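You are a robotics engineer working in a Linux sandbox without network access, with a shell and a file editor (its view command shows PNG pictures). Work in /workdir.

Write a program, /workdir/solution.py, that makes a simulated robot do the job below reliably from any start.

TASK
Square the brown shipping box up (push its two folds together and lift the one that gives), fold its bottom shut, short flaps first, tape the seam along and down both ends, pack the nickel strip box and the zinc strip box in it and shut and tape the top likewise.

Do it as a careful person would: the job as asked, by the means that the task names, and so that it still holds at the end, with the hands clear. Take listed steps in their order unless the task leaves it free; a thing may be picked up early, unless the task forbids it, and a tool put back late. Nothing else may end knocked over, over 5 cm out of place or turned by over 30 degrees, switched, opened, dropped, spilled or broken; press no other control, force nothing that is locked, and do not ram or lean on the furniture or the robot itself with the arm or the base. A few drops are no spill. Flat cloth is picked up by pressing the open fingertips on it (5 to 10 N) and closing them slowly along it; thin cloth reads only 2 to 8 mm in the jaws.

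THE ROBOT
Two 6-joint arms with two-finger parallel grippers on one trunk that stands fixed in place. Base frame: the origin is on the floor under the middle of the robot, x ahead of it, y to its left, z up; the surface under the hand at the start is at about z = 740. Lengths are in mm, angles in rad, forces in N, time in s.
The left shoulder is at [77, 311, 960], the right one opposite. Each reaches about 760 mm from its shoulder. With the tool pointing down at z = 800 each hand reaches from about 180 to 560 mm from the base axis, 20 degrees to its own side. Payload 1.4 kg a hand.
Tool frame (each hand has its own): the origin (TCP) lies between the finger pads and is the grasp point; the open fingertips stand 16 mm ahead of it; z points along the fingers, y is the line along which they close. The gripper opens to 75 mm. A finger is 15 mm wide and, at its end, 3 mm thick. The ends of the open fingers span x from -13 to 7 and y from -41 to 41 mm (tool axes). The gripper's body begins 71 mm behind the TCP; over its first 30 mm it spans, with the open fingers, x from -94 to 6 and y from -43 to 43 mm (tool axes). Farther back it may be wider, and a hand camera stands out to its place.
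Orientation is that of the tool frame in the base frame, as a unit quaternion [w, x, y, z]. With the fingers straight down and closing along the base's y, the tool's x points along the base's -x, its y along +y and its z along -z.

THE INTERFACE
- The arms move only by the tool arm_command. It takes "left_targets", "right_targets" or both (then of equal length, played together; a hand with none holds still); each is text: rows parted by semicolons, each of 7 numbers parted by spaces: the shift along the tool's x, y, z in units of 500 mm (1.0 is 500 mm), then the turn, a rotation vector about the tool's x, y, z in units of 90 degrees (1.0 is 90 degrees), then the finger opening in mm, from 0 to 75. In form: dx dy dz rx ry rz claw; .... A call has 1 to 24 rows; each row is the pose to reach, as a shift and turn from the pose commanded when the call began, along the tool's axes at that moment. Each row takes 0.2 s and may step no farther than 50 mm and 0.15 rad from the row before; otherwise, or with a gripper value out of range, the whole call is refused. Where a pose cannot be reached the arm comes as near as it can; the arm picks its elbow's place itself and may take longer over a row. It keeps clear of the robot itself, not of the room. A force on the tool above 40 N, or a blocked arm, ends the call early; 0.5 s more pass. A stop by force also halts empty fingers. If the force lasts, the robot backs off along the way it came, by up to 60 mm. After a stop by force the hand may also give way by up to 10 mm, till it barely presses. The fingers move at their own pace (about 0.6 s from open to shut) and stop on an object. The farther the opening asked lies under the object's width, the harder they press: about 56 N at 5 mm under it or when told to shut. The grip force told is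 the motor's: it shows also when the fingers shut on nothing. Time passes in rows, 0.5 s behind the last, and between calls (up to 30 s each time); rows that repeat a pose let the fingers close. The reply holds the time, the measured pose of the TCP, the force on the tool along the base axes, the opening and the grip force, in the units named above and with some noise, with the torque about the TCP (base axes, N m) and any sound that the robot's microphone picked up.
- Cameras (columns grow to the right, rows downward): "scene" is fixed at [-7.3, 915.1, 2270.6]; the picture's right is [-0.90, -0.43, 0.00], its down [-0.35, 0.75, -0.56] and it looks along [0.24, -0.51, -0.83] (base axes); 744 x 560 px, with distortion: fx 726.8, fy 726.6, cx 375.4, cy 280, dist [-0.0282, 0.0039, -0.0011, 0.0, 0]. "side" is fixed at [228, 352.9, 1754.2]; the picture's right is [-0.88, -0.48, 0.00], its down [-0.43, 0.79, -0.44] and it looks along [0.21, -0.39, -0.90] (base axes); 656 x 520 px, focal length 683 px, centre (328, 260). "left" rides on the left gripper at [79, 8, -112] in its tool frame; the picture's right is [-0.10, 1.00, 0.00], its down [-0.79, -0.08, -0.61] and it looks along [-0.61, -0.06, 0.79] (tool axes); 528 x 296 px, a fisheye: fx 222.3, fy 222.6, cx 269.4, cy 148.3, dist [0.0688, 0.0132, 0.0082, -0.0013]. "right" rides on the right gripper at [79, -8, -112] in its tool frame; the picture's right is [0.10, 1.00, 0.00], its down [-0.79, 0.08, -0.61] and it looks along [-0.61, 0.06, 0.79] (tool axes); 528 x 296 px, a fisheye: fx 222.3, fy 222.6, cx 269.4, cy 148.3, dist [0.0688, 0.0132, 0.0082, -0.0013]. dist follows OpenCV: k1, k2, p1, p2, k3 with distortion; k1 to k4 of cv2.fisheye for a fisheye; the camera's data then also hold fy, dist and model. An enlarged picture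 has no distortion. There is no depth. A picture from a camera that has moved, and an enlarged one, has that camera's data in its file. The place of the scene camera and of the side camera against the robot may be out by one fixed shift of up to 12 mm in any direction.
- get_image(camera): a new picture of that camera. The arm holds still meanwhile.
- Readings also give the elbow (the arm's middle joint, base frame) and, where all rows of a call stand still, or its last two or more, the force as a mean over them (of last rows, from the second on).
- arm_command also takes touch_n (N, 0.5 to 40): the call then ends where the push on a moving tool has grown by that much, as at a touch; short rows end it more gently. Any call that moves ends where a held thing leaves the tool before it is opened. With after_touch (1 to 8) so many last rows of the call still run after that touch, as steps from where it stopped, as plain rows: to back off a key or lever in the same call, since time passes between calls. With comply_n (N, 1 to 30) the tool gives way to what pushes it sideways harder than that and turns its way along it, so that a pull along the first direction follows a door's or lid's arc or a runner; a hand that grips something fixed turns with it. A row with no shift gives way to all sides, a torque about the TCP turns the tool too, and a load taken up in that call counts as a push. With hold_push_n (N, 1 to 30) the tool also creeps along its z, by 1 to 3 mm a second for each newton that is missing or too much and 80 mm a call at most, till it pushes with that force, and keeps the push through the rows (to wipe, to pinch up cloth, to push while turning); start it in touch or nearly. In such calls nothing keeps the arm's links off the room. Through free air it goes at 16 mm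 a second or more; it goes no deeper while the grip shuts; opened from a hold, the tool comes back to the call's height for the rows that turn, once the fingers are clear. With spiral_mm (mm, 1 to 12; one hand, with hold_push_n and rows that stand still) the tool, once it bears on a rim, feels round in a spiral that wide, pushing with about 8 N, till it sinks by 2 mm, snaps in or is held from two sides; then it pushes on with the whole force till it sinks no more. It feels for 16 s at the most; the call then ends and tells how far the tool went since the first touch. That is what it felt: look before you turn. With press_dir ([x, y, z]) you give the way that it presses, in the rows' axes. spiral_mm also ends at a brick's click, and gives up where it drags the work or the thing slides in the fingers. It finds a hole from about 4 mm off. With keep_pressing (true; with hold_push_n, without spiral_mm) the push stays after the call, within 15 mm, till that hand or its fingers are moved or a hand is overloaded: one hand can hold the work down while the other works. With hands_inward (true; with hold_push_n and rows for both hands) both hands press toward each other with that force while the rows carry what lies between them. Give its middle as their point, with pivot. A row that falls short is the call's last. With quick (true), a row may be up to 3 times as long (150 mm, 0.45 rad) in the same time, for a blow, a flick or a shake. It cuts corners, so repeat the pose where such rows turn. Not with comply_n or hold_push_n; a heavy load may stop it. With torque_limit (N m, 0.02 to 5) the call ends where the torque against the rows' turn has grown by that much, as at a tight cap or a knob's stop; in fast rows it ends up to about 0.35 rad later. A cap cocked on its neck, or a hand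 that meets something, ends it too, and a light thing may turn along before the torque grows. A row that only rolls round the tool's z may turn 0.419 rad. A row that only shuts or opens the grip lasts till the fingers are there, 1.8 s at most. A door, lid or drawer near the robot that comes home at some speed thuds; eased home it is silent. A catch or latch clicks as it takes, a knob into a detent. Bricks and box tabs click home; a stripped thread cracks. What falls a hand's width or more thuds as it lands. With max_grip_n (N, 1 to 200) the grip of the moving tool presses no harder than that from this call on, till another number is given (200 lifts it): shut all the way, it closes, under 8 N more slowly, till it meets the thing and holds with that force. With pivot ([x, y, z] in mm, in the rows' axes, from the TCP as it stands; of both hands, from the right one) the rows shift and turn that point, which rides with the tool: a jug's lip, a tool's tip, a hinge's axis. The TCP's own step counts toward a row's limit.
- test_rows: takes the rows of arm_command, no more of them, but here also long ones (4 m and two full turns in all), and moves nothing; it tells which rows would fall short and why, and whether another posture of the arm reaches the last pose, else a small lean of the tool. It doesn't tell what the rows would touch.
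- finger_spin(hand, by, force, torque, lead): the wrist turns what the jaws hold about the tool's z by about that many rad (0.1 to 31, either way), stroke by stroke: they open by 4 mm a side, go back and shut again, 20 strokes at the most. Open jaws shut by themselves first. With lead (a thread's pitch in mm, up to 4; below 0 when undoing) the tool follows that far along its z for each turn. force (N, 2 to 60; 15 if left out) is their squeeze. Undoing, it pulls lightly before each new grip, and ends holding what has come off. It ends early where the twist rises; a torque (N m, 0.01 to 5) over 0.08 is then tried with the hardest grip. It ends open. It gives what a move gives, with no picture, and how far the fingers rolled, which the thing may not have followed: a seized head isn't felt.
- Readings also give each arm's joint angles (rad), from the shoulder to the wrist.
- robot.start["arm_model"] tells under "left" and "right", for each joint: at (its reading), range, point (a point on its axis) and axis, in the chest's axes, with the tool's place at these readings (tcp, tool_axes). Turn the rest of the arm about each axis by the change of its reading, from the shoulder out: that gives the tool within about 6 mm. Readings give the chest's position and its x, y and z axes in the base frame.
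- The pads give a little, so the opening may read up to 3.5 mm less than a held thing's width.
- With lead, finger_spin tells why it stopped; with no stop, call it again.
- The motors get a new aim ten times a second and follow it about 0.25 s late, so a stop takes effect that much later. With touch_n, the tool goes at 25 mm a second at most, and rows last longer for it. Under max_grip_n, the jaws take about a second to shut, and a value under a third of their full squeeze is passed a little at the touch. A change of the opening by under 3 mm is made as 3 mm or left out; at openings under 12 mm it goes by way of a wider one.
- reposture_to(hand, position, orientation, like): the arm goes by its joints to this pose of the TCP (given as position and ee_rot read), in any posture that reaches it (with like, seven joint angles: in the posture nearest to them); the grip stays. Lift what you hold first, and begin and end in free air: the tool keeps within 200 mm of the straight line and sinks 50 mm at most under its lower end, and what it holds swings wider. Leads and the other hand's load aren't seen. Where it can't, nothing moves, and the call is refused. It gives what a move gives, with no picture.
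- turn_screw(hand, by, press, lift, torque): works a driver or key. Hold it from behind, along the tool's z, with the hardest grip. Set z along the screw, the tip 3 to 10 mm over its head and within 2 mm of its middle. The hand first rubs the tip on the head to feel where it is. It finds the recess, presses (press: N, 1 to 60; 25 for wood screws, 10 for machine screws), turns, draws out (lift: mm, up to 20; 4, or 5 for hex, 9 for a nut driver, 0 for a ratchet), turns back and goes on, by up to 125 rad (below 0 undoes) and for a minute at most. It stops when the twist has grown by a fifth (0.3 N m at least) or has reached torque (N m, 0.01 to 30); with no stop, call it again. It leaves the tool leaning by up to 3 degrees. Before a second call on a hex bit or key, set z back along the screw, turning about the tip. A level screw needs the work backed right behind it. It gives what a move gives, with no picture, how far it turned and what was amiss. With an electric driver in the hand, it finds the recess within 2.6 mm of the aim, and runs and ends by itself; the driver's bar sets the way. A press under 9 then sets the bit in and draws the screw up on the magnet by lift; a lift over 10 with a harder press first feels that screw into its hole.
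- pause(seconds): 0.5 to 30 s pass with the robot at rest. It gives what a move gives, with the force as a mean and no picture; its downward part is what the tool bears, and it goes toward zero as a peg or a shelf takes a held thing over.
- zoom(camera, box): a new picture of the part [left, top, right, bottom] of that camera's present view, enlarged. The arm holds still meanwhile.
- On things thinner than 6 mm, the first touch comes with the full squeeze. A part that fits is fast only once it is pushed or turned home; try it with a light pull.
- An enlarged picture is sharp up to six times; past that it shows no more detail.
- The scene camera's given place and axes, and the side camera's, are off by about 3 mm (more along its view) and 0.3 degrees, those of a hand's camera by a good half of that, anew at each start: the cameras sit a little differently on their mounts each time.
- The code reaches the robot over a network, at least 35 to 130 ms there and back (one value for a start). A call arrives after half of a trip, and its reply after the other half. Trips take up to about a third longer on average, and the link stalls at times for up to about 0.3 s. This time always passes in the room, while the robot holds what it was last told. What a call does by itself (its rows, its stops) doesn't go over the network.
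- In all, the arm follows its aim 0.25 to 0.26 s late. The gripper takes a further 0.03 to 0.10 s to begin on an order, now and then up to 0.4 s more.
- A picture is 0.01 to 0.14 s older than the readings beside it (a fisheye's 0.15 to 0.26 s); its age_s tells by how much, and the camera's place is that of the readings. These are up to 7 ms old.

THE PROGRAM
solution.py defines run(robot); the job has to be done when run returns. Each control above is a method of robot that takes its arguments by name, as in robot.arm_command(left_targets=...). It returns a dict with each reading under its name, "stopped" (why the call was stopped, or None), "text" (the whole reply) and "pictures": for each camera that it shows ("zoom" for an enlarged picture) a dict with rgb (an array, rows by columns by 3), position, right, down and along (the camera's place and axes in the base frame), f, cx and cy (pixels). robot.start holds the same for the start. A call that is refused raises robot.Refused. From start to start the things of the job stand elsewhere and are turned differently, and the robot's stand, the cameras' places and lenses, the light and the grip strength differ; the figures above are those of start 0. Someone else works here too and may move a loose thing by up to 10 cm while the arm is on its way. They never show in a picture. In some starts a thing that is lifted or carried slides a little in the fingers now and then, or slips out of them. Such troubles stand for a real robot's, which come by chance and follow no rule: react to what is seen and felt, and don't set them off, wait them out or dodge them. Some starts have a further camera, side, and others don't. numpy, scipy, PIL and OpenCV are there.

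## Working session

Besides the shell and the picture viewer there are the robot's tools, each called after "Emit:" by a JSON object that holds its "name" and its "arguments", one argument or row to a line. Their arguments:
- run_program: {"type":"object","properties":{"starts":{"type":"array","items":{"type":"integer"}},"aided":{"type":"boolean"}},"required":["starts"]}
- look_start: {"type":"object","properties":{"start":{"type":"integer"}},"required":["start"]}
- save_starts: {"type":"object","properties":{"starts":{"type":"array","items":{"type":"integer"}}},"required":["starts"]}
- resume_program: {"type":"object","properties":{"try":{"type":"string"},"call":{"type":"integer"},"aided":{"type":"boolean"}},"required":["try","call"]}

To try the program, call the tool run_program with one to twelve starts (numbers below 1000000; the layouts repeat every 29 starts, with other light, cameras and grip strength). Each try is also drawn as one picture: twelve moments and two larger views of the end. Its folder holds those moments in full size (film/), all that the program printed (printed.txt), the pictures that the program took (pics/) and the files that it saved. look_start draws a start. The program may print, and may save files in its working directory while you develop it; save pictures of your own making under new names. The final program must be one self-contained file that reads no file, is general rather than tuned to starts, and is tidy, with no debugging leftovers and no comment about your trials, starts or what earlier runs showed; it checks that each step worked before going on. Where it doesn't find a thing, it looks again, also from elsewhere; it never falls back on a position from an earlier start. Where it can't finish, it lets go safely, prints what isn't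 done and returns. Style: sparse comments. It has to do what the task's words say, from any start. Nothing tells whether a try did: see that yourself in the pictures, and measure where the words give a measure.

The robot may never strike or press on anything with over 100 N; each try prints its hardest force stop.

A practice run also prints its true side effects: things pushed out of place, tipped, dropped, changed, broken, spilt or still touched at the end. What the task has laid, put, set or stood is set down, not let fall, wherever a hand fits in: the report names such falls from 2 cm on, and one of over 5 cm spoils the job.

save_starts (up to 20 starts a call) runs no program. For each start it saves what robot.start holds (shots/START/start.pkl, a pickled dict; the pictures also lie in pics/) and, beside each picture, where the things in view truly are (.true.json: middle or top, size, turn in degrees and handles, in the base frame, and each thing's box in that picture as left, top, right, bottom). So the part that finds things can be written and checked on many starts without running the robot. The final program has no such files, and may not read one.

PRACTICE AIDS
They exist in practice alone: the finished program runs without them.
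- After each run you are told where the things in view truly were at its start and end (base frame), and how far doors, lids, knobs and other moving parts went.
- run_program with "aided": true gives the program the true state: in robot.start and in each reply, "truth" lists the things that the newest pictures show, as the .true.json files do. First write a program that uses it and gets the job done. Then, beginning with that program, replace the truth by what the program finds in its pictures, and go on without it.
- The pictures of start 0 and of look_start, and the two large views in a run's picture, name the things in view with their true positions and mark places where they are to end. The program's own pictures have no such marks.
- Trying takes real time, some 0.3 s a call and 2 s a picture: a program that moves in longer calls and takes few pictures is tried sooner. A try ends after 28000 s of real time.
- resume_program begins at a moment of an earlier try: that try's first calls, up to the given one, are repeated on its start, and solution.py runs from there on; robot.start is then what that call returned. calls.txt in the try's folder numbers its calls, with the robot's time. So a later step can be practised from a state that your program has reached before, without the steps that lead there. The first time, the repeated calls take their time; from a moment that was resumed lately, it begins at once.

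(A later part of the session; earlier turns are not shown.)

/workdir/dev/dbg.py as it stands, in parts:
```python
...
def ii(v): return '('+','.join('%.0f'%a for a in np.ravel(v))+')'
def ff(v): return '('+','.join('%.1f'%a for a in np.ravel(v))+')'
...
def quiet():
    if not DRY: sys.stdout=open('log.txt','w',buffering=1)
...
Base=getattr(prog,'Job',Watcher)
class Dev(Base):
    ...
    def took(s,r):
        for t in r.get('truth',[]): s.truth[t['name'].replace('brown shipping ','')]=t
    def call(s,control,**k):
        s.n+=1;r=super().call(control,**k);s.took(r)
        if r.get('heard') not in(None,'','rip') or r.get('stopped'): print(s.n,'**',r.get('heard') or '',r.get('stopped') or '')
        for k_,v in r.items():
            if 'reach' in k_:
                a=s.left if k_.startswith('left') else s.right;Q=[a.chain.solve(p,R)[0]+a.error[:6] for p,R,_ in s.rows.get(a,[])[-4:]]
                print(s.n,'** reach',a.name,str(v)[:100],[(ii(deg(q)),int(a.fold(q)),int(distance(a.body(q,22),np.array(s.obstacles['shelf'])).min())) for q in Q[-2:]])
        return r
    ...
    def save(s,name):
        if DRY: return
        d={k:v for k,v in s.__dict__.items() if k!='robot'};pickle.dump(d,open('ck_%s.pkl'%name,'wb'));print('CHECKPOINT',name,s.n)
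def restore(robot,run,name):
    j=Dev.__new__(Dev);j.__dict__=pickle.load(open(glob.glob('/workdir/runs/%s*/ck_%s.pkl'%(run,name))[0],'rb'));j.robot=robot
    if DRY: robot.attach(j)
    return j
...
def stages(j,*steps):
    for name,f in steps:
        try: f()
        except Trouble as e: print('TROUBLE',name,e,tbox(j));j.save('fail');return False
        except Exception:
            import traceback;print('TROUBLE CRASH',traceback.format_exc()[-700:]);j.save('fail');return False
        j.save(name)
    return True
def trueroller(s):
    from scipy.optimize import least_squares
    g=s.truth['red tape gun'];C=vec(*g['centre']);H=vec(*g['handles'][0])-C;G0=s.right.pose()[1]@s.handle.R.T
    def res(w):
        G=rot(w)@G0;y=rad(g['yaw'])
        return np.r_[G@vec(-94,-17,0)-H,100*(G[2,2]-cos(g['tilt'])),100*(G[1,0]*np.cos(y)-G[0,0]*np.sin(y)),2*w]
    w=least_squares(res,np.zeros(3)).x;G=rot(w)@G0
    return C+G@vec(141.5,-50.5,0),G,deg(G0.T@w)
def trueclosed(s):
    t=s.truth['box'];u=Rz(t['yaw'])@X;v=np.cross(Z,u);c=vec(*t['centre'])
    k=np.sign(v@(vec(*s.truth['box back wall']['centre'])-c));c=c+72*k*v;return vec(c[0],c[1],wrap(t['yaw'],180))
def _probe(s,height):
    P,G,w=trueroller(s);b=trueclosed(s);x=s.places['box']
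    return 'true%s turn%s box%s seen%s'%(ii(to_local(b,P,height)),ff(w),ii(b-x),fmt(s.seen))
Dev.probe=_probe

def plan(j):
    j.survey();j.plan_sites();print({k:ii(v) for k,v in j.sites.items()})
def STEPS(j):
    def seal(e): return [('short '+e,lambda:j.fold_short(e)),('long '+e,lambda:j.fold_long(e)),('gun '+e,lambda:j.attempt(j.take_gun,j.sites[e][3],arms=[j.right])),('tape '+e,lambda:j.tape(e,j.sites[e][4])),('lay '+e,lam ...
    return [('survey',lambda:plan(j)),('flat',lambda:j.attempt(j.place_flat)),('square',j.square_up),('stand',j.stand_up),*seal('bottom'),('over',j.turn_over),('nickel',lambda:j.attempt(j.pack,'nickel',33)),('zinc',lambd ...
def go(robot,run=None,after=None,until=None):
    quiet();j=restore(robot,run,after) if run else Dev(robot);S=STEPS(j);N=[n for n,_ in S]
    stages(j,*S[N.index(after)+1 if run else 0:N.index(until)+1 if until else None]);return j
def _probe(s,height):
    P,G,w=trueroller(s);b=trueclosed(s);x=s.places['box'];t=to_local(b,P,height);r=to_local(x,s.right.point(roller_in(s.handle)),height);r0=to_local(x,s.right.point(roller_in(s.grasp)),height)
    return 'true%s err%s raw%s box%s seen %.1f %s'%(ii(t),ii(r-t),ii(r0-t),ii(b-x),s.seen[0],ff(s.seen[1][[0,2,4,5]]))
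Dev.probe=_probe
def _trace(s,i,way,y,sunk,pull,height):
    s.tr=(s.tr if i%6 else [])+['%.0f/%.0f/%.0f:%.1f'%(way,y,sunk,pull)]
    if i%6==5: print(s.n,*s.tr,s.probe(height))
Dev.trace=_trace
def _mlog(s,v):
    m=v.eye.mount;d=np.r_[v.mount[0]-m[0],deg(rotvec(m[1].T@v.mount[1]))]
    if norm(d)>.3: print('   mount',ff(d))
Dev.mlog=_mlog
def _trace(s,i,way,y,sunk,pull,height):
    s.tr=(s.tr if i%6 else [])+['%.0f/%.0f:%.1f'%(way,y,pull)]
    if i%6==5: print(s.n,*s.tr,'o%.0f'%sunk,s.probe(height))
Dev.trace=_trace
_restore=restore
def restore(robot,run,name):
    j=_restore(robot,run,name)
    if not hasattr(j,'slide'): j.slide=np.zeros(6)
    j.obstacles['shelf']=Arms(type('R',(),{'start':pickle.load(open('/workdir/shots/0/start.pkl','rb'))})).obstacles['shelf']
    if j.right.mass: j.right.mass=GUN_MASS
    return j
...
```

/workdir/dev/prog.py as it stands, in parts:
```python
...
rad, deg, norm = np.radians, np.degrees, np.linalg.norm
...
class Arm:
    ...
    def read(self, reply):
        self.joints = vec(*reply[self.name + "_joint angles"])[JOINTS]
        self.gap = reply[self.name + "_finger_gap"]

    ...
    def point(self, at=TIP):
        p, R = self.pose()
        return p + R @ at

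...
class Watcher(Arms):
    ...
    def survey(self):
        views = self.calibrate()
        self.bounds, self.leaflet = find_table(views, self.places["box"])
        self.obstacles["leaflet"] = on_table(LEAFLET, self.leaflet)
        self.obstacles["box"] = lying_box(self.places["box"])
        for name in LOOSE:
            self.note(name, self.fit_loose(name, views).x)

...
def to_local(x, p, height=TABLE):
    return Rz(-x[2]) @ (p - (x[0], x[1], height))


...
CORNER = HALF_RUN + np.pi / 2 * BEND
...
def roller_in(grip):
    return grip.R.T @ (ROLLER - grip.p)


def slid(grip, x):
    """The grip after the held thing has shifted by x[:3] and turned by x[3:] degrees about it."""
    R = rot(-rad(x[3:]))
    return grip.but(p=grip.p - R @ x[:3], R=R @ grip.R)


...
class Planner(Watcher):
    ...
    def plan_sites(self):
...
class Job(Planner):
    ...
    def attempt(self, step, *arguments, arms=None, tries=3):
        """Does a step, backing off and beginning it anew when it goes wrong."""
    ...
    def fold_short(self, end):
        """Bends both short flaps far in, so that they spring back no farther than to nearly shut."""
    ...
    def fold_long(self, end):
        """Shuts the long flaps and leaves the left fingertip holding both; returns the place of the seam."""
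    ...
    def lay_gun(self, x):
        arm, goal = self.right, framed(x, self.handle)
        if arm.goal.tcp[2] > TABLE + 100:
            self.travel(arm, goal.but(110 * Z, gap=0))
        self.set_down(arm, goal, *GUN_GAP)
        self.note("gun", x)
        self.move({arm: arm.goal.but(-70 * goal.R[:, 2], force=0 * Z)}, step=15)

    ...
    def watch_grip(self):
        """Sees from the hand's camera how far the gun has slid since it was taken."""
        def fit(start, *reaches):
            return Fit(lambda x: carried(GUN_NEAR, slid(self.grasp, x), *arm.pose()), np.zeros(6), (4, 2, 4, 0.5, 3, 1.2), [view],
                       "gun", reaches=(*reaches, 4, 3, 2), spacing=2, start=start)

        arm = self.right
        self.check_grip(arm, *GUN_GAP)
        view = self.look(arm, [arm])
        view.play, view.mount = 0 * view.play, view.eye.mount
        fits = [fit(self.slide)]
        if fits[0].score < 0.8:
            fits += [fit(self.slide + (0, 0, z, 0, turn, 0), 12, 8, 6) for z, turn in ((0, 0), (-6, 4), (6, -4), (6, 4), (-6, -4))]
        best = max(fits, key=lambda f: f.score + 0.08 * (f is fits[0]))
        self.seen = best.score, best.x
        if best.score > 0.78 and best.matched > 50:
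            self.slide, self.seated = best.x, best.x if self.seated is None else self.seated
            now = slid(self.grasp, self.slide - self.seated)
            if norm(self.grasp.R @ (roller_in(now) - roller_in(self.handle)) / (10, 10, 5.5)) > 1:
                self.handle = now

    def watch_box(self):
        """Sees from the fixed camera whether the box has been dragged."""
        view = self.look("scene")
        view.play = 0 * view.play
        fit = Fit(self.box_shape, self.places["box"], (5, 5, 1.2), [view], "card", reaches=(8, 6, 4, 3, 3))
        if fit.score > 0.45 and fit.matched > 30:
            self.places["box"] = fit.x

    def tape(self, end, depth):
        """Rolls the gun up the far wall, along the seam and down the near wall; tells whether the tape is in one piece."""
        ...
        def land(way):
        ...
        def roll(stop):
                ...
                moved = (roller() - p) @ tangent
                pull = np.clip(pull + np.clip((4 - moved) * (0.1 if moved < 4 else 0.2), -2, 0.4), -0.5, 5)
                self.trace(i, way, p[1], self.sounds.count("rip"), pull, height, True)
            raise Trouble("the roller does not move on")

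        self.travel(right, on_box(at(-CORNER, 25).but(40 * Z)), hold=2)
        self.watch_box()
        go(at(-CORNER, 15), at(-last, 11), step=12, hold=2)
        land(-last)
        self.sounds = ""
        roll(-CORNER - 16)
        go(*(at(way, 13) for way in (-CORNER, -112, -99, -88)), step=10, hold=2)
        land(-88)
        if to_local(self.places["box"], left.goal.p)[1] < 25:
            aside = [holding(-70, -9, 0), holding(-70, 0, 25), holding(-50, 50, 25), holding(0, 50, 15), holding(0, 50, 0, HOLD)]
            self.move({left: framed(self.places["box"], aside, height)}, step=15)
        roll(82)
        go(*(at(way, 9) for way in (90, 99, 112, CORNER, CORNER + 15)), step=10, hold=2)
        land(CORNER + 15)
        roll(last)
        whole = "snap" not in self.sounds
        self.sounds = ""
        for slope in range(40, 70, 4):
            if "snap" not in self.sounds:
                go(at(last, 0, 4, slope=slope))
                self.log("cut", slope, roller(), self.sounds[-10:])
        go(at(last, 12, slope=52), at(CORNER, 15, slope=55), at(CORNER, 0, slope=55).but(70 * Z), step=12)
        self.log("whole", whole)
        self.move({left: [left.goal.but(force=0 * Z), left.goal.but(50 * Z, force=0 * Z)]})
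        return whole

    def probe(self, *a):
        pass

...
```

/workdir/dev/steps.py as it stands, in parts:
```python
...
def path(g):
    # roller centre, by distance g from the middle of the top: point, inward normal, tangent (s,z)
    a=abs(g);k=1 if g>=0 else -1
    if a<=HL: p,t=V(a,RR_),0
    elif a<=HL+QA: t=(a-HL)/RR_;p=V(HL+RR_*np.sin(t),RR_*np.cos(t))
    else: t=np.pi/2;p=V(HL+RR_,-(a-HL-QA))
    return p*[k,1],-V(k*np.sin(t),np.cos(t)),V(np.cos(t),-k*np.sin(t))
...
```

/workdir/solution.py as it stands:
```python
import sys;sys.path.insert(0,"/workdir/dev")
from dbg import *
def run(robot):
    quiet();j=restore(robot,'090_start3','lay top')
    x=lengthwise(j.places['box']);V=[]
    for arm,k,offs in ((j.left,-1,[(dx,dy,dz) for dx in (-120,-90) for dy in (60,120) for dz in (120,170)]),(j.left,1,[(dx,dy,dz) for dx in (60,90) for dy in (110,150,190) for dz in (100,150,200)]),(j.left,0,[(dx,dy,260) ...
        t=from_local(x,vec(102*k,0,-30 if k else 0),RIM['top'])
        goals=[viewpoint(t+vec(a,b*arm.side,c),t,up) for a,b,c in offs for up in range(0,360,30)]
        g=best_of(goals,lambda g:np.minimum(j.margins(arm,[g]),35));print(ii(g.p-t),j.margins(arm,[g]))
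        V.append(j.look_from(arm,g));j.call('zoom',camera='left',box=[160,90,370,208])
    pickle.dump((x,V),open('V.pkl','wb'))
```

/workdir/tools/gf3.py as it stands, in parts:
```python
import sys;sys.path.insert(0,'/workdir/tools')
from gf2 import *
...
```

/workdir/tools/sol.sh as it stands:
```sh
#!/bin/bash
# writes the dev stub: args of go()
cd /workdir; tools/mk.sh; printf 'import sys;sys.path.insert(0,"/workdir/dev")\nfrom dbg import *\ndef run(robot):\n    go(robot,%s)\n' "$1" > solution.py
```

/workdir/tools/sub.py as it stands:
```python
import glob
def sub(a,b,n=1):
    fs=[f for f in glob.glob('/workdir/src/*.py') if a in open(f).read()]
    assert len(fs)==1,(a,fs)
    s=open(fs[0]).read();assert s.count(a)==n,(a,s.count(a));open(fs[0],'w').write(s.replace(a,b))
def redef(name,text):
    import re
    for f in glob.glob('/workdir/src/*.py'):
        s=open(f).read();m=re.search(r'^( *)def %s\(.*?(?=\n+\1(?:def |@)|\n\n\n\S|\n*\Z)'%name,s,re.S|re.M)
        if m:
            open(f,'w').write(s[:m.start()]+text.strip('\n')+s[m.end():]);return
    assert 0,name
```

View /workdir/view/a.png

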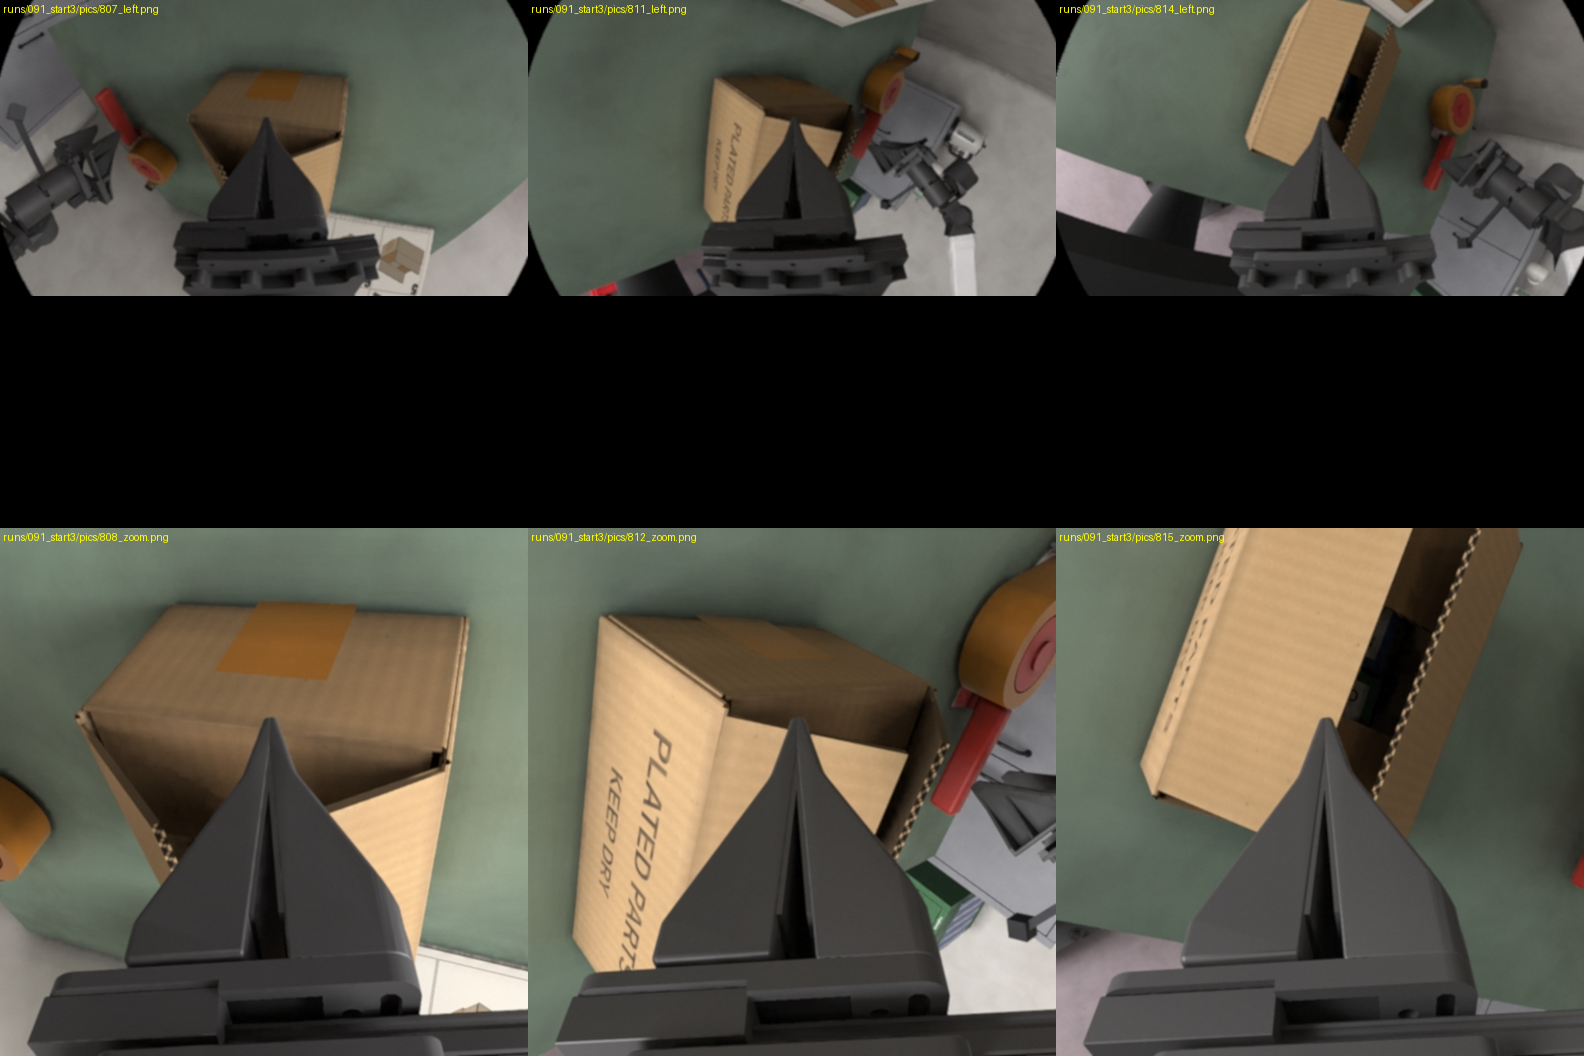

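```bash
cd /workdir && python3 - <<'E'
import sys;sys.path.insert(0,'/workdir/tools')
from sub import *
sub('''            now = slid(self.grasp, self.slide - self.seated)
            if norm(self.grasp.R @ (roller_in(now) - roller_in(self.handle)) / (10, 10, 5.5)) > 1:
                self.handle = now
''','''            now = slid(self.grasp, self.slide - self.seated)
            if norm(self.grasp.R @ (roller_in(now) - roller_in(self.handle)) / (10, 10, 8)) > 1:
                self.handle = now
''')
sub('''        land(-last)
        self.sounds = ""
        roll(-CORNER - 16)
''','''        land(-last)
        roll(-CORNER - 16)
        self.sounds = ""
''')
sub('''        roll(last)
        whole = "snap" not in self.sounds
''','''        whole = "snap" not in self.sounds
        roll(last)
''')
s=open('dev/dbg.py').read()
s=s[:s.index('def _probe(s,height):\n    P,G,w=trueroller(s);b=trueclosed(s);x=s.places[\'box\']\n    return')]+'''
def plan(j):
    j.survey();j.plan_sites();print({k:ii(v) for k,v in j.sites.items()})
def STEPS(j):
    def seal(e): return [('short '+e,lambda:j.fold_short(e)),('long '+e,lambda:j.fold_long(e)),('gun '+e,lambda:j.attempt(j.take_gun,j.sites[e][3],arms=[j.right])),('tape '+e,lambda:j.tape(e,j.sites[e][4])),('lay '+e,lambda:j.lay_gun(j.places['gun']))]
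    return [('survey',lambda:plan(j)),('flat',lambda:j.attempt(j.place_flat)),('square',j.square_up),('stand',j.stand_up),*seal('bottom'),('over',j.turn_over),('nickel',lambda:j.attempt(j.pack,'nickel',33)),('zinc',lambda:j.attempt(j.pack,'zinc',-33)),*seal('top'),('home',j.return_gun),('park',j.park)]
def go(robot,run=None,after=None,until=None):
    quiet();j=restore(robot,run,after) if run else Dev(robot);S=STEPS(j);N=[n for n,_ in S]
    stages(j,*S[N.index(after)+1 if run else 0:N.index(until)+1 if until else None]);return j
def _probe(s,height):
    P,G,w=trueroller(s);b=trueclosed(s);x=s.places['box'];t=to_local(b,P,height);r=to_local(x,s.right.point(roller_in(s.handle)),height);r0=to_local(x,s.right.point(roller_in(s.grasp)),height)
    return 'true%s err%s raw%s box%s seen %.1f %s'%(ii(t),ii(r-t),ii(r0-t),ii(b-x),s.seen[0],ff(s.seen[1][[0,2,4,5]]))
Dev.probe=_probe
def _trace(s,i,way,y,press,pull,height,rip):
    s.tr=(s.tr if i%6 else [])+['%.0f/%.0f'%(way,y)]
    if i%6==5: print(s.n,*s.tr,'P%d/%.1f'%(press,pull),s.probe(height))
Dev.trace=_trace
def _wb(s):
    Base.watch_box(s)
    try:
        pics={k:{**p,'rgb':cv2.imencode('.png',p['rgb'])[1]} for k,p in s.pics.items() if k in('right','scene')}
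        d={k:v for k,v in s.__dict__.items() if k not in('robot','pics','rows')};pickle.dump((d,pics),open('w_%04d.pkl'%s.n,'wb'))
    except Exception as e: print('dump',e)
Dev.watch_box=_wb
'''
s=s.replace("""s.n+=1;r=super().call(control,**k);s.took(r)
""","""s.n+=1;r=super().call(control,**k);s.took(r)
        if control=='get_image': s.pics={**getattr(s,'pics',{}),**r['pictures']}
""").replace("if k!='robot'};pickle.dump(d,open('ck_","if k not in('robot','pics','rows')};pickle.dump(d,open('ck_")
open('dev/dbg.py','w').write(s)
E
tools/sol.sh ""; python3 -c "import solution"
```

```text
(no output)
```

Emit:
{"name": "run_program", "arguments": {
  "starts": [30,34,41,48,51,55],
  "aided": true
}}

```text
start 30: the program ran to its end; ended at 287 s after 146 calls; force stops 0; side effects: none; picture: runs/092_start30/film.png
truly, at the start (base frame, mm): brown shipping box middle [293.0, -8.0, 742.0], turned -67.0 degrees; nickel strip box middle [236.0, 174.0, 758.0], turned -59.0 degrees; brown shipping box inside top [257.0, -24.0, 813.0], turned -67.0 degrees; zinc strip box middle [372.0, 180.0, 758.0], turned -52.0 degrees; brown shipping box left wall middle [282.0, 19.0, 748.0], turned to 2.0 degrees (shut 90.0, open 0.0); brown shipping box left bottom flap middle [210.0, -11.0, 748.0], turned to 0.0 degrees (shut 90.0, open 0.0); brown shipping box front bottom flap middle [219.0, -40.0, 742.0], turned to 0.0 degrees (shut 90.0, open 0.0); brown shipping box back wall middle [349.0, -137.0, 751.0], turned to 178.0 degrees (shut 90.0, open 0.0); brown shipping box back bottom flap middle [274.0, -169.0, 751.0], turned to 0.0 degrees (shut 90.0, open 0.0); brown shipping box left top flap middle [353.0, 50.0, 748.0], turned to 0.0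 degrees (shut 90.0, open 0.0); brown shipping box front top flap middle [368.0, 24.0, 742.0], turned to 0.0 degrees (shut 90.0, open 0.0); brown shipping box right wall middle [361.0, -165.0, 744.0], turned to 2.0 degrees (shut 90.0, open 0.0); brown shipping box right bottom flap middle [289.0, -195.0, 744.0], turned to -0.0 degrees (shut 90.0, open 0.0); brown shipping box back top flap middle [423.0, -105.0, 751.0], turned to 0.0 degrees (shut 90.0, open 0.0); brown shipping box right top flap middle [432.0, -134.0, 744.0], turned to -0.0 degrees (shut 90.0, open 0.0); red tape gun middle [375.0, -344.0, 769.0], turned 6.0 degrees
truly, at the end (base frame, mm): brown shipping box middle [380.0, 211.0, 770.0], turned -85.0 degrees; nickel strip box middle [305.0, 260.0, 758.0], turned 8.0 degrees; brown shipping box inside top [342.0, 187.0, 839.0], turned -85.0 degrees; zinc strip box middle [530.0, 221.0, 758.0], turned 91.0 degrees; brown shipping box left bottom flap middle [301.0, 230.0, 802.0], turned to 1.1 degrees (shut 90.0, open 0.0); brown shipping box left wall middle [378.0, 236.0, 803.0], turned to 16.9 degrees (shut 90.0, open 0.0); red tape gun middle [375.0, -344.0, 769.0], turned 6.0 degrees; brown shipping box front bottom flap middle [299.0, 204.0, 770.0], turned to 0.0 degrees (shut 90.0, open 0.0); brown shipping box left top flap middle [455.0, 242.0, 803.0], turned to -0.0 degrees (shut 90.0, open 0.0); brown shipping box front top flap middle [461.0, 217.0, 770.0], turned to 0.7 degrees (shut 90.0, open 0.0); brown shipping box back bottom flap middle [311.0, 63.0, 775.0], turned to 0.1 degrees (shut 90.0, open 0.0); brown shipping box back wall middle [392.0, 70.0, 775.0], turned to 163.1 degrees (shut 90.0, open 0.0); brown shipping box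 back top flap middle [473.0, 77.0, 775.0], turned to -0.0 degrees (shut 90.0, open 0.0); brown shipping box right bottom flap middle [317.0, 38.0, 743.0], turned to 0.7 degrees (shut 90.0, open 0.0); brown shipping box right wall middle [394.0, 44.0, 742.0], turned to 16.9 degrees (shut 90.0, open 0.0)
truly, parts that move: brown shipping box left wall turns from 90 (shut) to 0 (open) degrees: 2 at the start, 2 to 38.4 on the way, 16.9 at the end; brown shipping box left bottom flap turns from 90 (shut) to 0 (open) degrees: 0 at the start, 0 to 1.1 on the way, 1.1 at the end; brown shipping box front bottom flap turns from 90 (shut) to 0 (open) degrees: 0 at the start, 0 to 0.1 on the way, 0 at the end; brown shipping box back wall turns from 90 (shut) to 0 (open) degrees: 178 at the start, 141.6 to 178 on the way, 163.1 at the end; brown shipping box back bottom flap turns from 90 (shut) to 0 (open) degrees: 0 at the start, 0 to 0.1 on the way, 0.1 at the end; brown shipping box left top flap turns from 90 (shut) to 0 (open) degrees: 0 at the start, 0 to 0 on the way, -0 at the end; brown shipping box front top flap turns from 90 (shut) to 0 (open) degrees: 0 at the start, 0 to 1 on the way, 0.7 at the end; brown shipping box right wall turns from 90 (shut) to 0 (open) degrees: 2 at the start, 2 to 38.4 on the way, 16.9 at the end

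start 34: the program ran to its end; ended at 691 s after 370 calls; force stops 0; side effects: ct carton is still touched; ct carton back is still touched; picture: runs/092_start34/film.png
truly, at the start (base frame, mm): brown shipping box middle [412.0, -162.0, 742.0], turned -74.0 degrees; nickel strip box middle [318.0, 72.0, 758.0], turned 49.0 degrees; brown shipping box inside top [374.0, -173.0, 813.0], turned -74.0 degrees; zinc strip box middle [506.0, 42.0, 758.0], turned 75.0 degrees; brown shipping box left bottom flap middle [329.0, -155.0, 748.0], turned to 0.0 degrees (shut 90.0, open 0.0); brown shipping box front bottom flap middle [334.0, -185.0, 742.0], turned to 0.0 degrees (shut 90.0, open 0.0); brown shipping box left wall middle [403.0, -133.0, 748.0], turned to 2.0 degrees (shut 90.0, open 0.0); brown shipping box back bottom flap middle [373.0, -319.0, 751.0], turned to 0.0 degrees (shut 90.0, open 0.0); brown shipping box back wall middle [451.0, -296.0, 751.0], turned to 178.0 degrees (shut 90.0, open 0.0); brown shipping box right bottom flap middle [386.0, -347.0, 744.0], turned to -0.0 degrees (shut 90.0, open 0.0); brown shipping box right wall middle [460.0, -325.0, 744.0], turned to 2.0 degrees (shut 90.0, open 0.0); brown shipping box left top flap middle [477.0, -111.0, 748.0], turned to 0.0 degrees (shut 90.0, open 0.0); brown shipping box front top flap middle [490.0, -139.0, 742.0], turned to 0.0 degrees (shut 90.0, open 0.0); brown shipping box back top flap middle [529.0, -273.0, 751.0], turned to 0.0 degrees (shut 90.0, open 0.0); brown shipping box right top flap middle [534.0, -303.0, 744.0], turned to -0.0 degrees (shut 90.0, open 0.0); box leaflet middle [673.0, -155.0, 873.0], turned -85.0 degrees
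truly, at the end (base frame, mm): brown shipping box middle [411.0, -92.0, 856.0], turned 175.0 degrees; nickel strip box middle [332.0, 93.0, 758.0], turned 2.0 degrees; brown shipping box inside top [405.0, -164.0, 897.0], turned 175.0 degrees; zinc strip box middle [555.0, 122.0, 758.0], turned 91.0 degrees; brown shipping box back wall middle [397.0, -235.0, 858.0], turned to 91.1 degrees (shut 90.0, open 0.0); brown shipping box front top flap middle [411.0, -94.0, 775.0], turned to 1.2 degrees (shut 90.0, open 0.0); brown shipping box back top flap middle [397.0, -237.0, 776.0], turned to -0.8 degrees (shut 90.0, open 0.0); brown shipping box back bottom flap middle [400.0, -200.0, 903.0], turned to 90.0 degrees (shut 90.0, open 0.0); brown shipping box front bottom flap middle [408.0, -128.0, 902.0], turned to 90.3 degrees (shut 90.0, open 0.0); brown shipping box right bottom flap middle [338.0, -159.0, 899.0], turned to 90.0 degrees (shut 90.0, open 0.0); brown shipping box right wall middle [302.0, -156.0, 857.0], turned to 88.9 degrees (shut 90.0, open 0.0); brown shipping box left bottom flap middle [470.0, -169.0, 899.0], turned to 90.0 degrees (shut 90.0, open 0.0); brown shipping box right top flap middle [302.0, -156.0, 780.0], turned to 0.0 degrees (shut 90.0, open 0.0); brown shipping box left wall middle [505.0, -173.0, 857.0], turned to 88.9 degrees (shut 90.0, open 0.0); brown shipping box left top flap middle [505.0, -173.0, 780.0], turned to 0.0 degrees (shut 90.0, open 0.0); box leaflet middle [673.0, -155.0, 873.0], turned -85.0 degrees
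truly, parts that move: brown shipping box left bottom flap turns from 90 (shut) to 0 (open) degrees: 0 at the start, 0 to 142.7 on the way, 90 at the end; brown shipping box front bottom flap turns from 90 (shut) to 0 (open) degrees: 0 at the start, -0.9 to 90.3 on the way, 90.3 at the end; brown shipping box left wall turns from 90 (shut) to 0 (open) degrees: 2 at the start, 2 to 135 on the way, 88.9 at the end; brown shipping box back bottom flap turns from 90 (shut) to 0 (open) degrees: 0 at the start, -2.7 to 90.4 on the way, 90 at the end; brown shipping box back wall turns from 90 (shut) to 0 (open) degrees: 178 at the start, 45 to 178 on the way, 91.1 at the end; brown shipping box right bottom flap turns from 90 (shut) to 0 (open) degrees: -0 at the start, -0 to 143.8 on the way, 90 at the end; brown shipping box right wall turns from 90 (shut) to 0 (open) degrees: 2 at the start, 2 to 135 on the way, 88.9 at the end; brown shipping box left top flap turns from 90 (shut) to 0 (open) degrees: 0 at the start, 0 to 0 on the way, 0 at the end

start 41: the program ran to its end; ended at 219 s after 110 calls; force stops 0; side effects: none; picture: runs/092_start41/film.png
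truly, at the start (base frame, mm): brown shipping box middle [350.0, -5.0, 742.0], turned -90.0 degrees; nickel strip box middle [296.0, 288.0, 758.0], turned -137.0 degrees; brown shipping box inside top [310.0, -5.0, 813.0], turned -90.0 degrees; zinc strip box middle [416.0, 156.0, 758.0], turned -145.0 degrees; brown shipping box front bottom flap middle [269.0, -5.0, 742.0], turned to 0.0 degrees (shut 90.0, open 0.0); brown shipping box left bottom flap middle [273.0, 25.0, 748.0], turned to 0.0 degrees (shut 90.0, open 0.0); brown shipping box left wall middle [350.0, 25.0, 748.0], turned to 2.0 degrees (shut 90.0, open 0.0); brown shipping box back bottom flap middle [269.0, -145.0, 751.0], turned to 0.0 degrees (shut 90.0, open 0.0); brown shipping box back wall middle [350.0, -145.0, 751.0], turned to 178.0 degrees (shut 90.0, open 0.0); brown shipping box right bottom flap middle [273.0, -175.0, 744.0], turned to -0.0 degrees (shut 90.0, open 0.0); brown shipping box right wall middle [350.0, -175.0, 744.0], turned to 2.0 degrees (shut 90.0, open 0.0); brown shipping box left top flap middle [427.0, 25.0, 748.0], turned to 0.0 degrees (shut 90.0, open 0.0); brown shipping box front top flap middle [431.0, -5.0, 742.0], turned to 0.0 degrees (shut 90.0, open 0.0); brown shipping box back top flap middle [431.0, -145.0, 751.0], turned to 0.0 degrees (shut 90.0, open 0.0); brown shipping box right top flap middle [428.0, -175.0, 744.0], turned to -0.0 degrees (shut 90.0, open 0.0); red tape gun middle [389.0, -388.0, 769.0], turned 5.0 degrees
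truly, at the end (base frame, mm): brown shipping box middle [401.0, 58.0, 742.0], turned -87.0 degrees; nickel strip box middle [296.0, 288.0, 758.0], turned -137.0 degrees; brown shipping box inside top [361.0, 57.0, 813.0], turned -87.0 degrees; zinc strip box middle [531.0, 248.0, 758.0], turned -90.0 degrees; brown shipping box left wall middle [399.0, 89.0, 748.0], turned to 2.0 degrees (shut 90.0, open 0.0); brown shipping box right wall middle [408.0, -112.0, 744.0], turned to 2.0 degrees (shut 90.0, open 0.0); brown shipping box back wall middle [407.0, -81.0, 751.0], turned to 178.0 degrees (shut 90.0, open 0.0); brown shipping box left bottom flap middle [322.0, 85.0, 748.0], turned to 0.0 degrees (shut 90.0, open 0.0); brown shipping box right bottom flap middle [331.0, -115.0, 744.0], turned to 0.1 degrees (shut 90.0, open 0.0); brown shipping box back bottom flap middle [326.0, -85.0, 751.0], turned to 0.0 degrees (shut 90.0, open 0.0); brown shipping box left top flap middle [477.0, 92.0, 748.0], turned to 0.0 degrees (shut 90.0, open 0.0); brown shipping box front bottom flap middle [319.0, 55.0, 742.0], turned to 0.1 degrees (shut 90.0, open 0.0); brown shipping box right top flap middle [486.0, -108.0, 744.0], turned to 0.0 degrees (shut 90.0, open 0.0); brown shipping box back top flap middle [488.0, -78.0, 751.0], turned to 0.0 degrees (shut 90.0, open 0.0); brown shipping box front top flap middle [482.0, 62.0, 742.0], turned to 0.0 degrees (shut 90.0, open 0.0); red tape gun middle [389.0, -388.0, 769.0], turned 5.0 degrees
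truly, parts that move: brown shipping box front bottom flap turns from 90 (shut) to 0 (open) degrees: 0 at the start, 0 to 0.1 on the way, 0.1 at the end; brown shipping box left bottom flap turns from 90 (shut) to 0 (open) degrees: 0 at the start, 0 to 0 on the way, 0 at the end; brown shipping box left wall turns from 90 (shut) to 0 (open) degrees: 2 at the start, 2 to 2 on the way, 2 at the end; brown shipping box back bottom flap turns from 90 (shut) to 0 (open) degrees: 0 at the start, 0 to 0 on the way, 0 at the end; brown shipping box back wall turns from 90 (shut) to 0 (open) degrees: 178 at the start, 178 to 178 on the way, 178 at the end; brown shipping box right bottom flap turns from 90 (shut) to 0 (open) degrees: -0 at the start, -0 to 0.1 on the way, 0.1 at the end; brown shipping box right wall turns from 90 (shut) to 0 (open) degrees: 2 at the start, 2 to 2 on the way, 2 at the end; brown shipping box left top flap turns from 90 (shut) to 0 (open) degrees: 0 at the start, 0 to 0 on the way, 0 at the end

start 48: the program ran to its end; ended at 260 s after 142 calls; force stops 0; side effects: none; picture: runs/092_start48/film.png
truly, at the start (base frame, mm): brown shipping box middle [372.0, -94.0, 742.0], turned -93.0 degrees; nickel strip box middle [236.0, 194.0, 758.0], turned -93.0 degrees; brown shipping box inside top [332.0, -92.0, 813.0], turned -93.0 degrees; zinc strip box middle [343.0, 91.0, 758.0], turned 113.0 degrees; brown shipping box left bottom flap middle [296.0, -61.0, 748.0], turned to 0.0 degrees (shut 90.0, open 0.0); brown shipping box front bottom flap middle [291.0, -90.0, 742.0], turned to 0.0 degrees (shut 90.0, open 0.0); brown shipping box left wall middle [373.0, -64.0, 748.0], turned to 2.0 degrees (shut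 90.0, open 0.0); brown shipping box back bottom flap middle [284.0, -230.0, 751.0], turned to 0.0 degrees (shut 90.0, open 0.0); brown shipping box left top flap middle [451.0, -68.0, 748.0], turned to 0.0 degrees (shut 90.0, open 0.0); brown shipping box back wall middle [366.0, -234.0, 751.0], turned to 178.0 degrees (shut 90.0, open 0.0); brown shipping box right bottom flap middle [287.0, -260.0, 744.0], turned to -0.0 degrees (shut 90.0, open 0.0); brown shipping box right wall middle [364.0, -264.0, 744.0], turned to 2.0 degrees (shut 90.0, open 0.0); brown shipping box front top flap middle [453.0, -98.0, 742.0], turned to 0.0 degrees (shut 90.0, open 0.0); brown shipping box back top flap middle [447.0, -238.0, 751.0], turned to 0.0 degrees (shut 90.0, open 0.0); brown shipping box right top flap middle [442.0, -267.0, 744.0], turned to -0.0 degrees (shut 90.0, open 0.0); box leaflet middle [626.0, -102.0, 873.0], turned -82.0 degrees
truly, at the end (base frame, mm): brown shipping box middle [372.0, -94.0, 742.0], turned -93.0 degrees; nickel strip box middle [236.0, 194.0, 758.0], turned -93.0 degrees; brown shipping box inside top [332.0, -92.0, 813.0], turned -93.0 degrees; zinc strip box middle [343.0, 91.0, 758.0], turned 113.0 degrees; brown shipping box left bottom flap middle [296.0, -61.0, 748.0], turned to 0.0 degrees (shut 90.0, open 0.0); brown shipping box right bottom flap middle [287.0, -260.0, 744.0], turned to -0.0 degrees (shut 90.0, open 0.0); brown shipping box back bottom flap middle [284.0, -230.0, 751.0], turned to 0.0 degrees (shut 90.0, open 0.0); brown shipping box right wall middle [364.0, -264.0, 744.0], turned to 2.0 degrees (shut 90.0, open 0.0); brown shipping box back wall middle [366.0, -234.0, 751.0], turned to 178.0 degrees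 (shut 90.0, open 0.0); brown shipping box front bottom flap middle [291.0, -90.0, 742.0], turned to 0.0 degrees (shut 90.0, open 0.0); red tape gun middle [419.0, -429.0, 769.0], turned 10.0 degrees; brown shipping box left wall middle [373.0, -64.0, 748.0], turned to 2.0 degrees (shut 90.0, open 0.0); brown shipping box right top flap middle [442.0, -267.0, 744.0], turned to -0.0 degrees (shut 90.0, open 0.0); brown shipping box back top flap middle [447.0, -238.0, 751.0], turned to 0.0 degrees (shut 90.0, open 0.0); brown shipping box left top flap middle [451.0, -68.0, 748.0], turned to 0.0 degrees (shut 90.0, open 0.0); brown shipping box front top flap middle [453.0, -98.0, 742.0], turned to 0.0 degrees (shut 90.0, open 0.0)
truly, parts that move: brown shipping box left bottom flap turns from 90 (shut) to 0 (open) degrees: 0 at the start, 0 to 0 on the way, 0 at the end; brown shipping box front bottom flap turns from 90 (shut) to 0 (open) degrees: 0 at the start, 0 to 0 on the way, 0 at the end; brown shipping box left wall turns from 90 (shut) to 0 (open) degrees: 2 at the start, 2 to 2 on the way, 2 at the end; brown shipping box back bottom flap turns from 90 (shut) to 0 (open) degrees: 0 at the start, 0 to 0 on the way, 0 at the end; brown shipping box left top flap turns from 90 (shut) to 0 (open) degrees: 0 at the start, 0 to 0 on the way, 0 at the end; brown shipping box back wall turns from 90 (shut) to 0 (open) degrees: 178 at the start, 178 to 178 on the way, 178 at the end; brown shipping box right bottom flap turns from 90 (shut) to 0 (open) degrees: -0 at the start, -0 to -0 on the way, -0 at the end; brown shipping box right wall turns from 90 (shut) to 0 (open) degrees: 2 at the start, 2 to 2 on the way, 2 at the end

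start 51: the program ran to its end; ended at 1311 s after 701 calls; force stops 0; side effects: none; picture: runs/092_start51/film.png
truly, at the start (base frame, mm): brown shipping box middle [404.0, -117.0, 742.0], turned -92.0 degrees; nickel strip box middle [383.0, 121.0, 758.0], turned -70.0 degrees; brown shipping box inside top [364.0, -115.0, 813.0], turned -92.0 degrees; zinc strip box middle [523.0, 72.0, 758.0], turned 117.0 degrees; brown shipping box front bottom flap middle [323.0, -114.0, 742.0], turned to 0.0 degrees (shut 90.0, open 0.0); brown shipping box left bottom flap middle [328.0, -84.0, 748.0], turned to 0.0 degrees (shut 90.0, open 0.0); brown shipping box back bottom flap middle [317.0, -254.0, 751.0], turned to 0.0 degrees (shut 90.0, open 0.0); brown shipping box left wall middle [405.0, -87.0, 748.0], turned to 2.0 degrees (shut 90.0, open 0.0); brown shipping box back wall middle [399.0, -257.0, 751.0], turned to 178.0 degrees (shut 90.0, open 0.0); brown shipping box right bottom flap middle [320.0, -284.0, 744.0], turned to -0.0 degrees (shut 90.0, open 0.0); brown shipping box right wall middle [397.0, -287.0, 744.0], turned to 2.0 degrees (shut 90.0, open 0.0); brown shipping box left top flap middle [483.0, -90.0, 748.0], turned to 0.0 degrees (shut 90.0, open 0.0); brown shipping box front top flap middle [485.0, -120.0, 742.0], turned to 0.0 degrees (shut 90.0, open 0.0); brown shipping box back top flap middle [480.0, -260.0, 751.0], turned to 0.0 degrees (shut 90.0, open 0.0); brown shipping box right top flap middle [475.0, -290.0, 744.0], turned to -0.0 degrees (shut 90.0, open 0.0)
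truly, at the end (base frame, mm): brown shipping box middle [451.0, -87.0, 787.0], turned 2.0 degrees; nickel strip box middle [492.0, -172.0, 765.0], turned 82.0 degrees; brown shipping box inside top [453.0, -158.0, 748.0], turned 2.0 degrees; zinc strip box middle [421.0, -159.0, 765.0], turned 88.0 degrees; brown shipping box back top flap middle [454.0, -203.0, 856.0], turned to 50.3 degrees (shut 90.0, open 0.0); brown shipping box left top flap middle [387.0, -160.0, 831.0], turned to 87.0 degrees (shut 90.0, open 0.0); brown shipping box left wall middle [351.0, -161.0, 787.0], turned to 89.8 degrees (shut 90.0, open 0.0); brown shipping box back wall middle [455.0, -230.0, 787.0], turned to 90.2 degrees (shut 90.0, open 0.0); brown shipping box front top flap middle [452.0, -115.0, 855.0], turned to 52.5 degrees (shut 90.0, open 0.0); brown shipping box left bottom flap middle [387.0, -160.0, 745.0], turned to 89.7 degrees (shut 90.0, open 0.0); brown shipping box right top flap middle [519.0, -157.0, 831.0], turned to 86.9 degrees (shut 90.0, open 0.0); brown shipping box back bottom flap middle [454.0, -195.0, 742.0], turned to 90.0 degrees (shut 90.0, open 0.0); brown shipping box front bottom flap middle [452.0, -122.0, 742.0], turned to 90.0 degrees (shut 90.0, open 0.0); brown shipping box right wall middle [555.0, -156.0, 787.0], turned to 89.8 degrees (shut 90.0, open 0.0); red tape gun middle [576.0, -455.0, 769.0], turned -6.0 degrees
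truly, parts that move: brown shipping box front bottom flap turns from 90 (shut) to 0 (open) degrees: 0 at the start, -0.6 to 90.3 on the way, 90 at the end; brown shipping box left bottom flap turns from 90 (shut) to 0 (open) degrees: 0 at the start, 0 to 142.4 on the way, 89.7 at the end; brown shipping box back bottom flap turns from 90 (shut) to 0 (open) degrees: 0 at the start, -2.4 to 90.4 on the way, 90 at the end; brown shipping box left wall turns from 90 (shut) to 0 (open) degrees: 2 at the start, 2 to 135 on the way, 89.8 at the end; brown shipping box back wall turns from 90 (shut) to 0 (open) degrees: 178 at the start, 45 to 178 on the way, 90.2 at the end; brown shipping box right bottom flap turns from 90 (shut) to 0 (open) degrees: -0 at the start, -0 to 143.7 on the way, 89.7 at the end; brown shipping box right wall turns from 90 (shut) to 0 (open) degrees: 2 at the start, 2 to 135 on the way, 89.8 at the end; brown shipping box left top flap turns from 90 (shut) to 0 (open) degrees: 0 at the start, 0 to 129.4 on the way, 87 at the end

start 55: the program ran to its end; ended at 1355 s after 716 calls; force stops 0; side effects: none; picture: runs/092_start55/film.png
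truly, at the start (base frame, mm): brown shipping box middle [350.0, -105.0, 742.0], turned -90.0 degrees; nickel strip box middle [361.0, 136.0, 758.0], turned 115.0 degrees; brown shipping box inside top [310.0, -105.0, 813.0], turned -90.0 degrees; zinc strip box middle [473.0, 180.0, 758.0], turned 133.0 degrees; brown shipping box back wall middle [350.0, -245.0, 751.0], turned to 178.0 degrees (shut 90.0, open 0.0); brown shipping box left wall middle [350.0, -75.0, 748.0], turned to 2.0 degrees (shut 90.0, open 0.0); brown shipping box back top flap middle [431.0, -245.0, 751.0], turned to 0.0 degrees (shut 90.0, open 0.0); brown shipping box front top flap middle [431.0, -105.0, 742.0], turned to 0.0 degrees (shut 90.0, open 0.0); brown shipping box left top flap middle [427.0, -75.0, 748.0], turned to 0.0 degrees (shut 90.0, open 0.0); brown shipping box back bottom flap middle [269.0, -245.0, 751.0], turned to 0.0 degrees (shut 90.0, open 0.0); brown shipping box front bottom flap middle [269.0, -105.0, 742.0], turned to 0.0 degrees (shut 90.0, open 0.0); brown shipping box left bottom flap middle [273.0, -75.0, 748.0], turned to 0.0 degrees (shut 90.0, open 0.0); red tape gun middle [389.0, -488.0, 769.0], turned 5.0 degrees; box leaflet middle [714.0, -135.0, 873.0], turned -90.0 degrees
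truly, at the end (base frame, mm): brown shipping box middle [447.0, -177.0, 787.0], turned -171.0 degrees; nickel strip box middle [416.0, -117.0, 764.0], turned -80.0 degrees; brown shipping box inside top [435.0, -107.0, 748.0], turned -171.0 degrees; zinc strip box middle [473.0, -105.0, 765.0], turned -81.0 degrees; brown shipping box right top flap middle [370.0, -117.0, 829.0], turned to 89.9 degrees (shut 90.0, open 0.0); brown shipping box front top flap middle [441.0, -142.0, 833.0], turned to 90.2 degrees (shut 90.0, open 0.0); brown shipping box right wall middle [334.0, -123.0, 787.0], turned to 89.8 degrees (shut 90.0, open 0.0); red tape gun middle [396.0, -480.0, 769.0], turned 3.0 degrees; brown shipping box back top flap middle [429.0, -71.0, 833.0], turned to 90.2 degrees (shut 90.0, open 0.0); brown shipping box front bottom flap middle [441.0, -142.0, 742.0], turned to 90.0 degrees (shut 90.0, open 0.0); brown shipping box left top flap middle [500.0, -96.0, 829.0], turned to 89.9 degrees (shut 90.0, open 0.0); brown shipping box back wall middle [423.0, -36.0, 787.0], turned to 90.2 degrees (shut 90.0, open 0.0); brown shipping box back bottom flap middle [429.0, -71.0, 742.0], turned to 90.0 degrees (shut 90.0, open 0.0); brown shipping box left wall middle [535.0, -90.0, 787.0], turned to 89.8 degrees (shut 90.0, open 0.0); brown shipping box left bottom flap middle [500.0, -96.0, 745.0], turned to 89.7 degrees (shut 90.0, open 0.0)
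truly, parts that move: brown shipping box back wall turns from 90 (shut) to 0 (open) degrees: 178 at the start, 45 to 178 on the way, 90.2 at the end; brown shipping box left wall turns from 90 (shut) to 0 (open) degrees: 2 at the start, 2 to 135 on the way, 89.8 at the end; brown shipping box back top flap turns from 90 (shut) to 0 (open) degrees: 0 at the start, -2.3 to 90.3 on the way, 90.2 at the end; brown shipping box front top flap turns from 90 (shut) to 0 (open) degrees: 0 at the start, -0.7 to 90.3 on the way, 90.2 at the end; brown shipping box left top flap turns from 90 (shut) to 0 (open) degrees: 0 at the start, 0 to 129.3 on the way, 89.9 at the end; brown shipping box back bottom flap turns from 90 (shut) to 0 (open) degrees: 0 at the start, -1.8 to 90.3 on the way, 90 at the end; brown shipping box front bottom flap turns from 90 (shut) to 0 (open) degrees: 0 at the start, -0.7 to 90.3 on the way, 90 at the end; brown shipping box left bottom flap turns from 90 (shut) to 0 (open) degrees: 0 at the start, 0 to 141.7 on the way, 89.7 at the end
```

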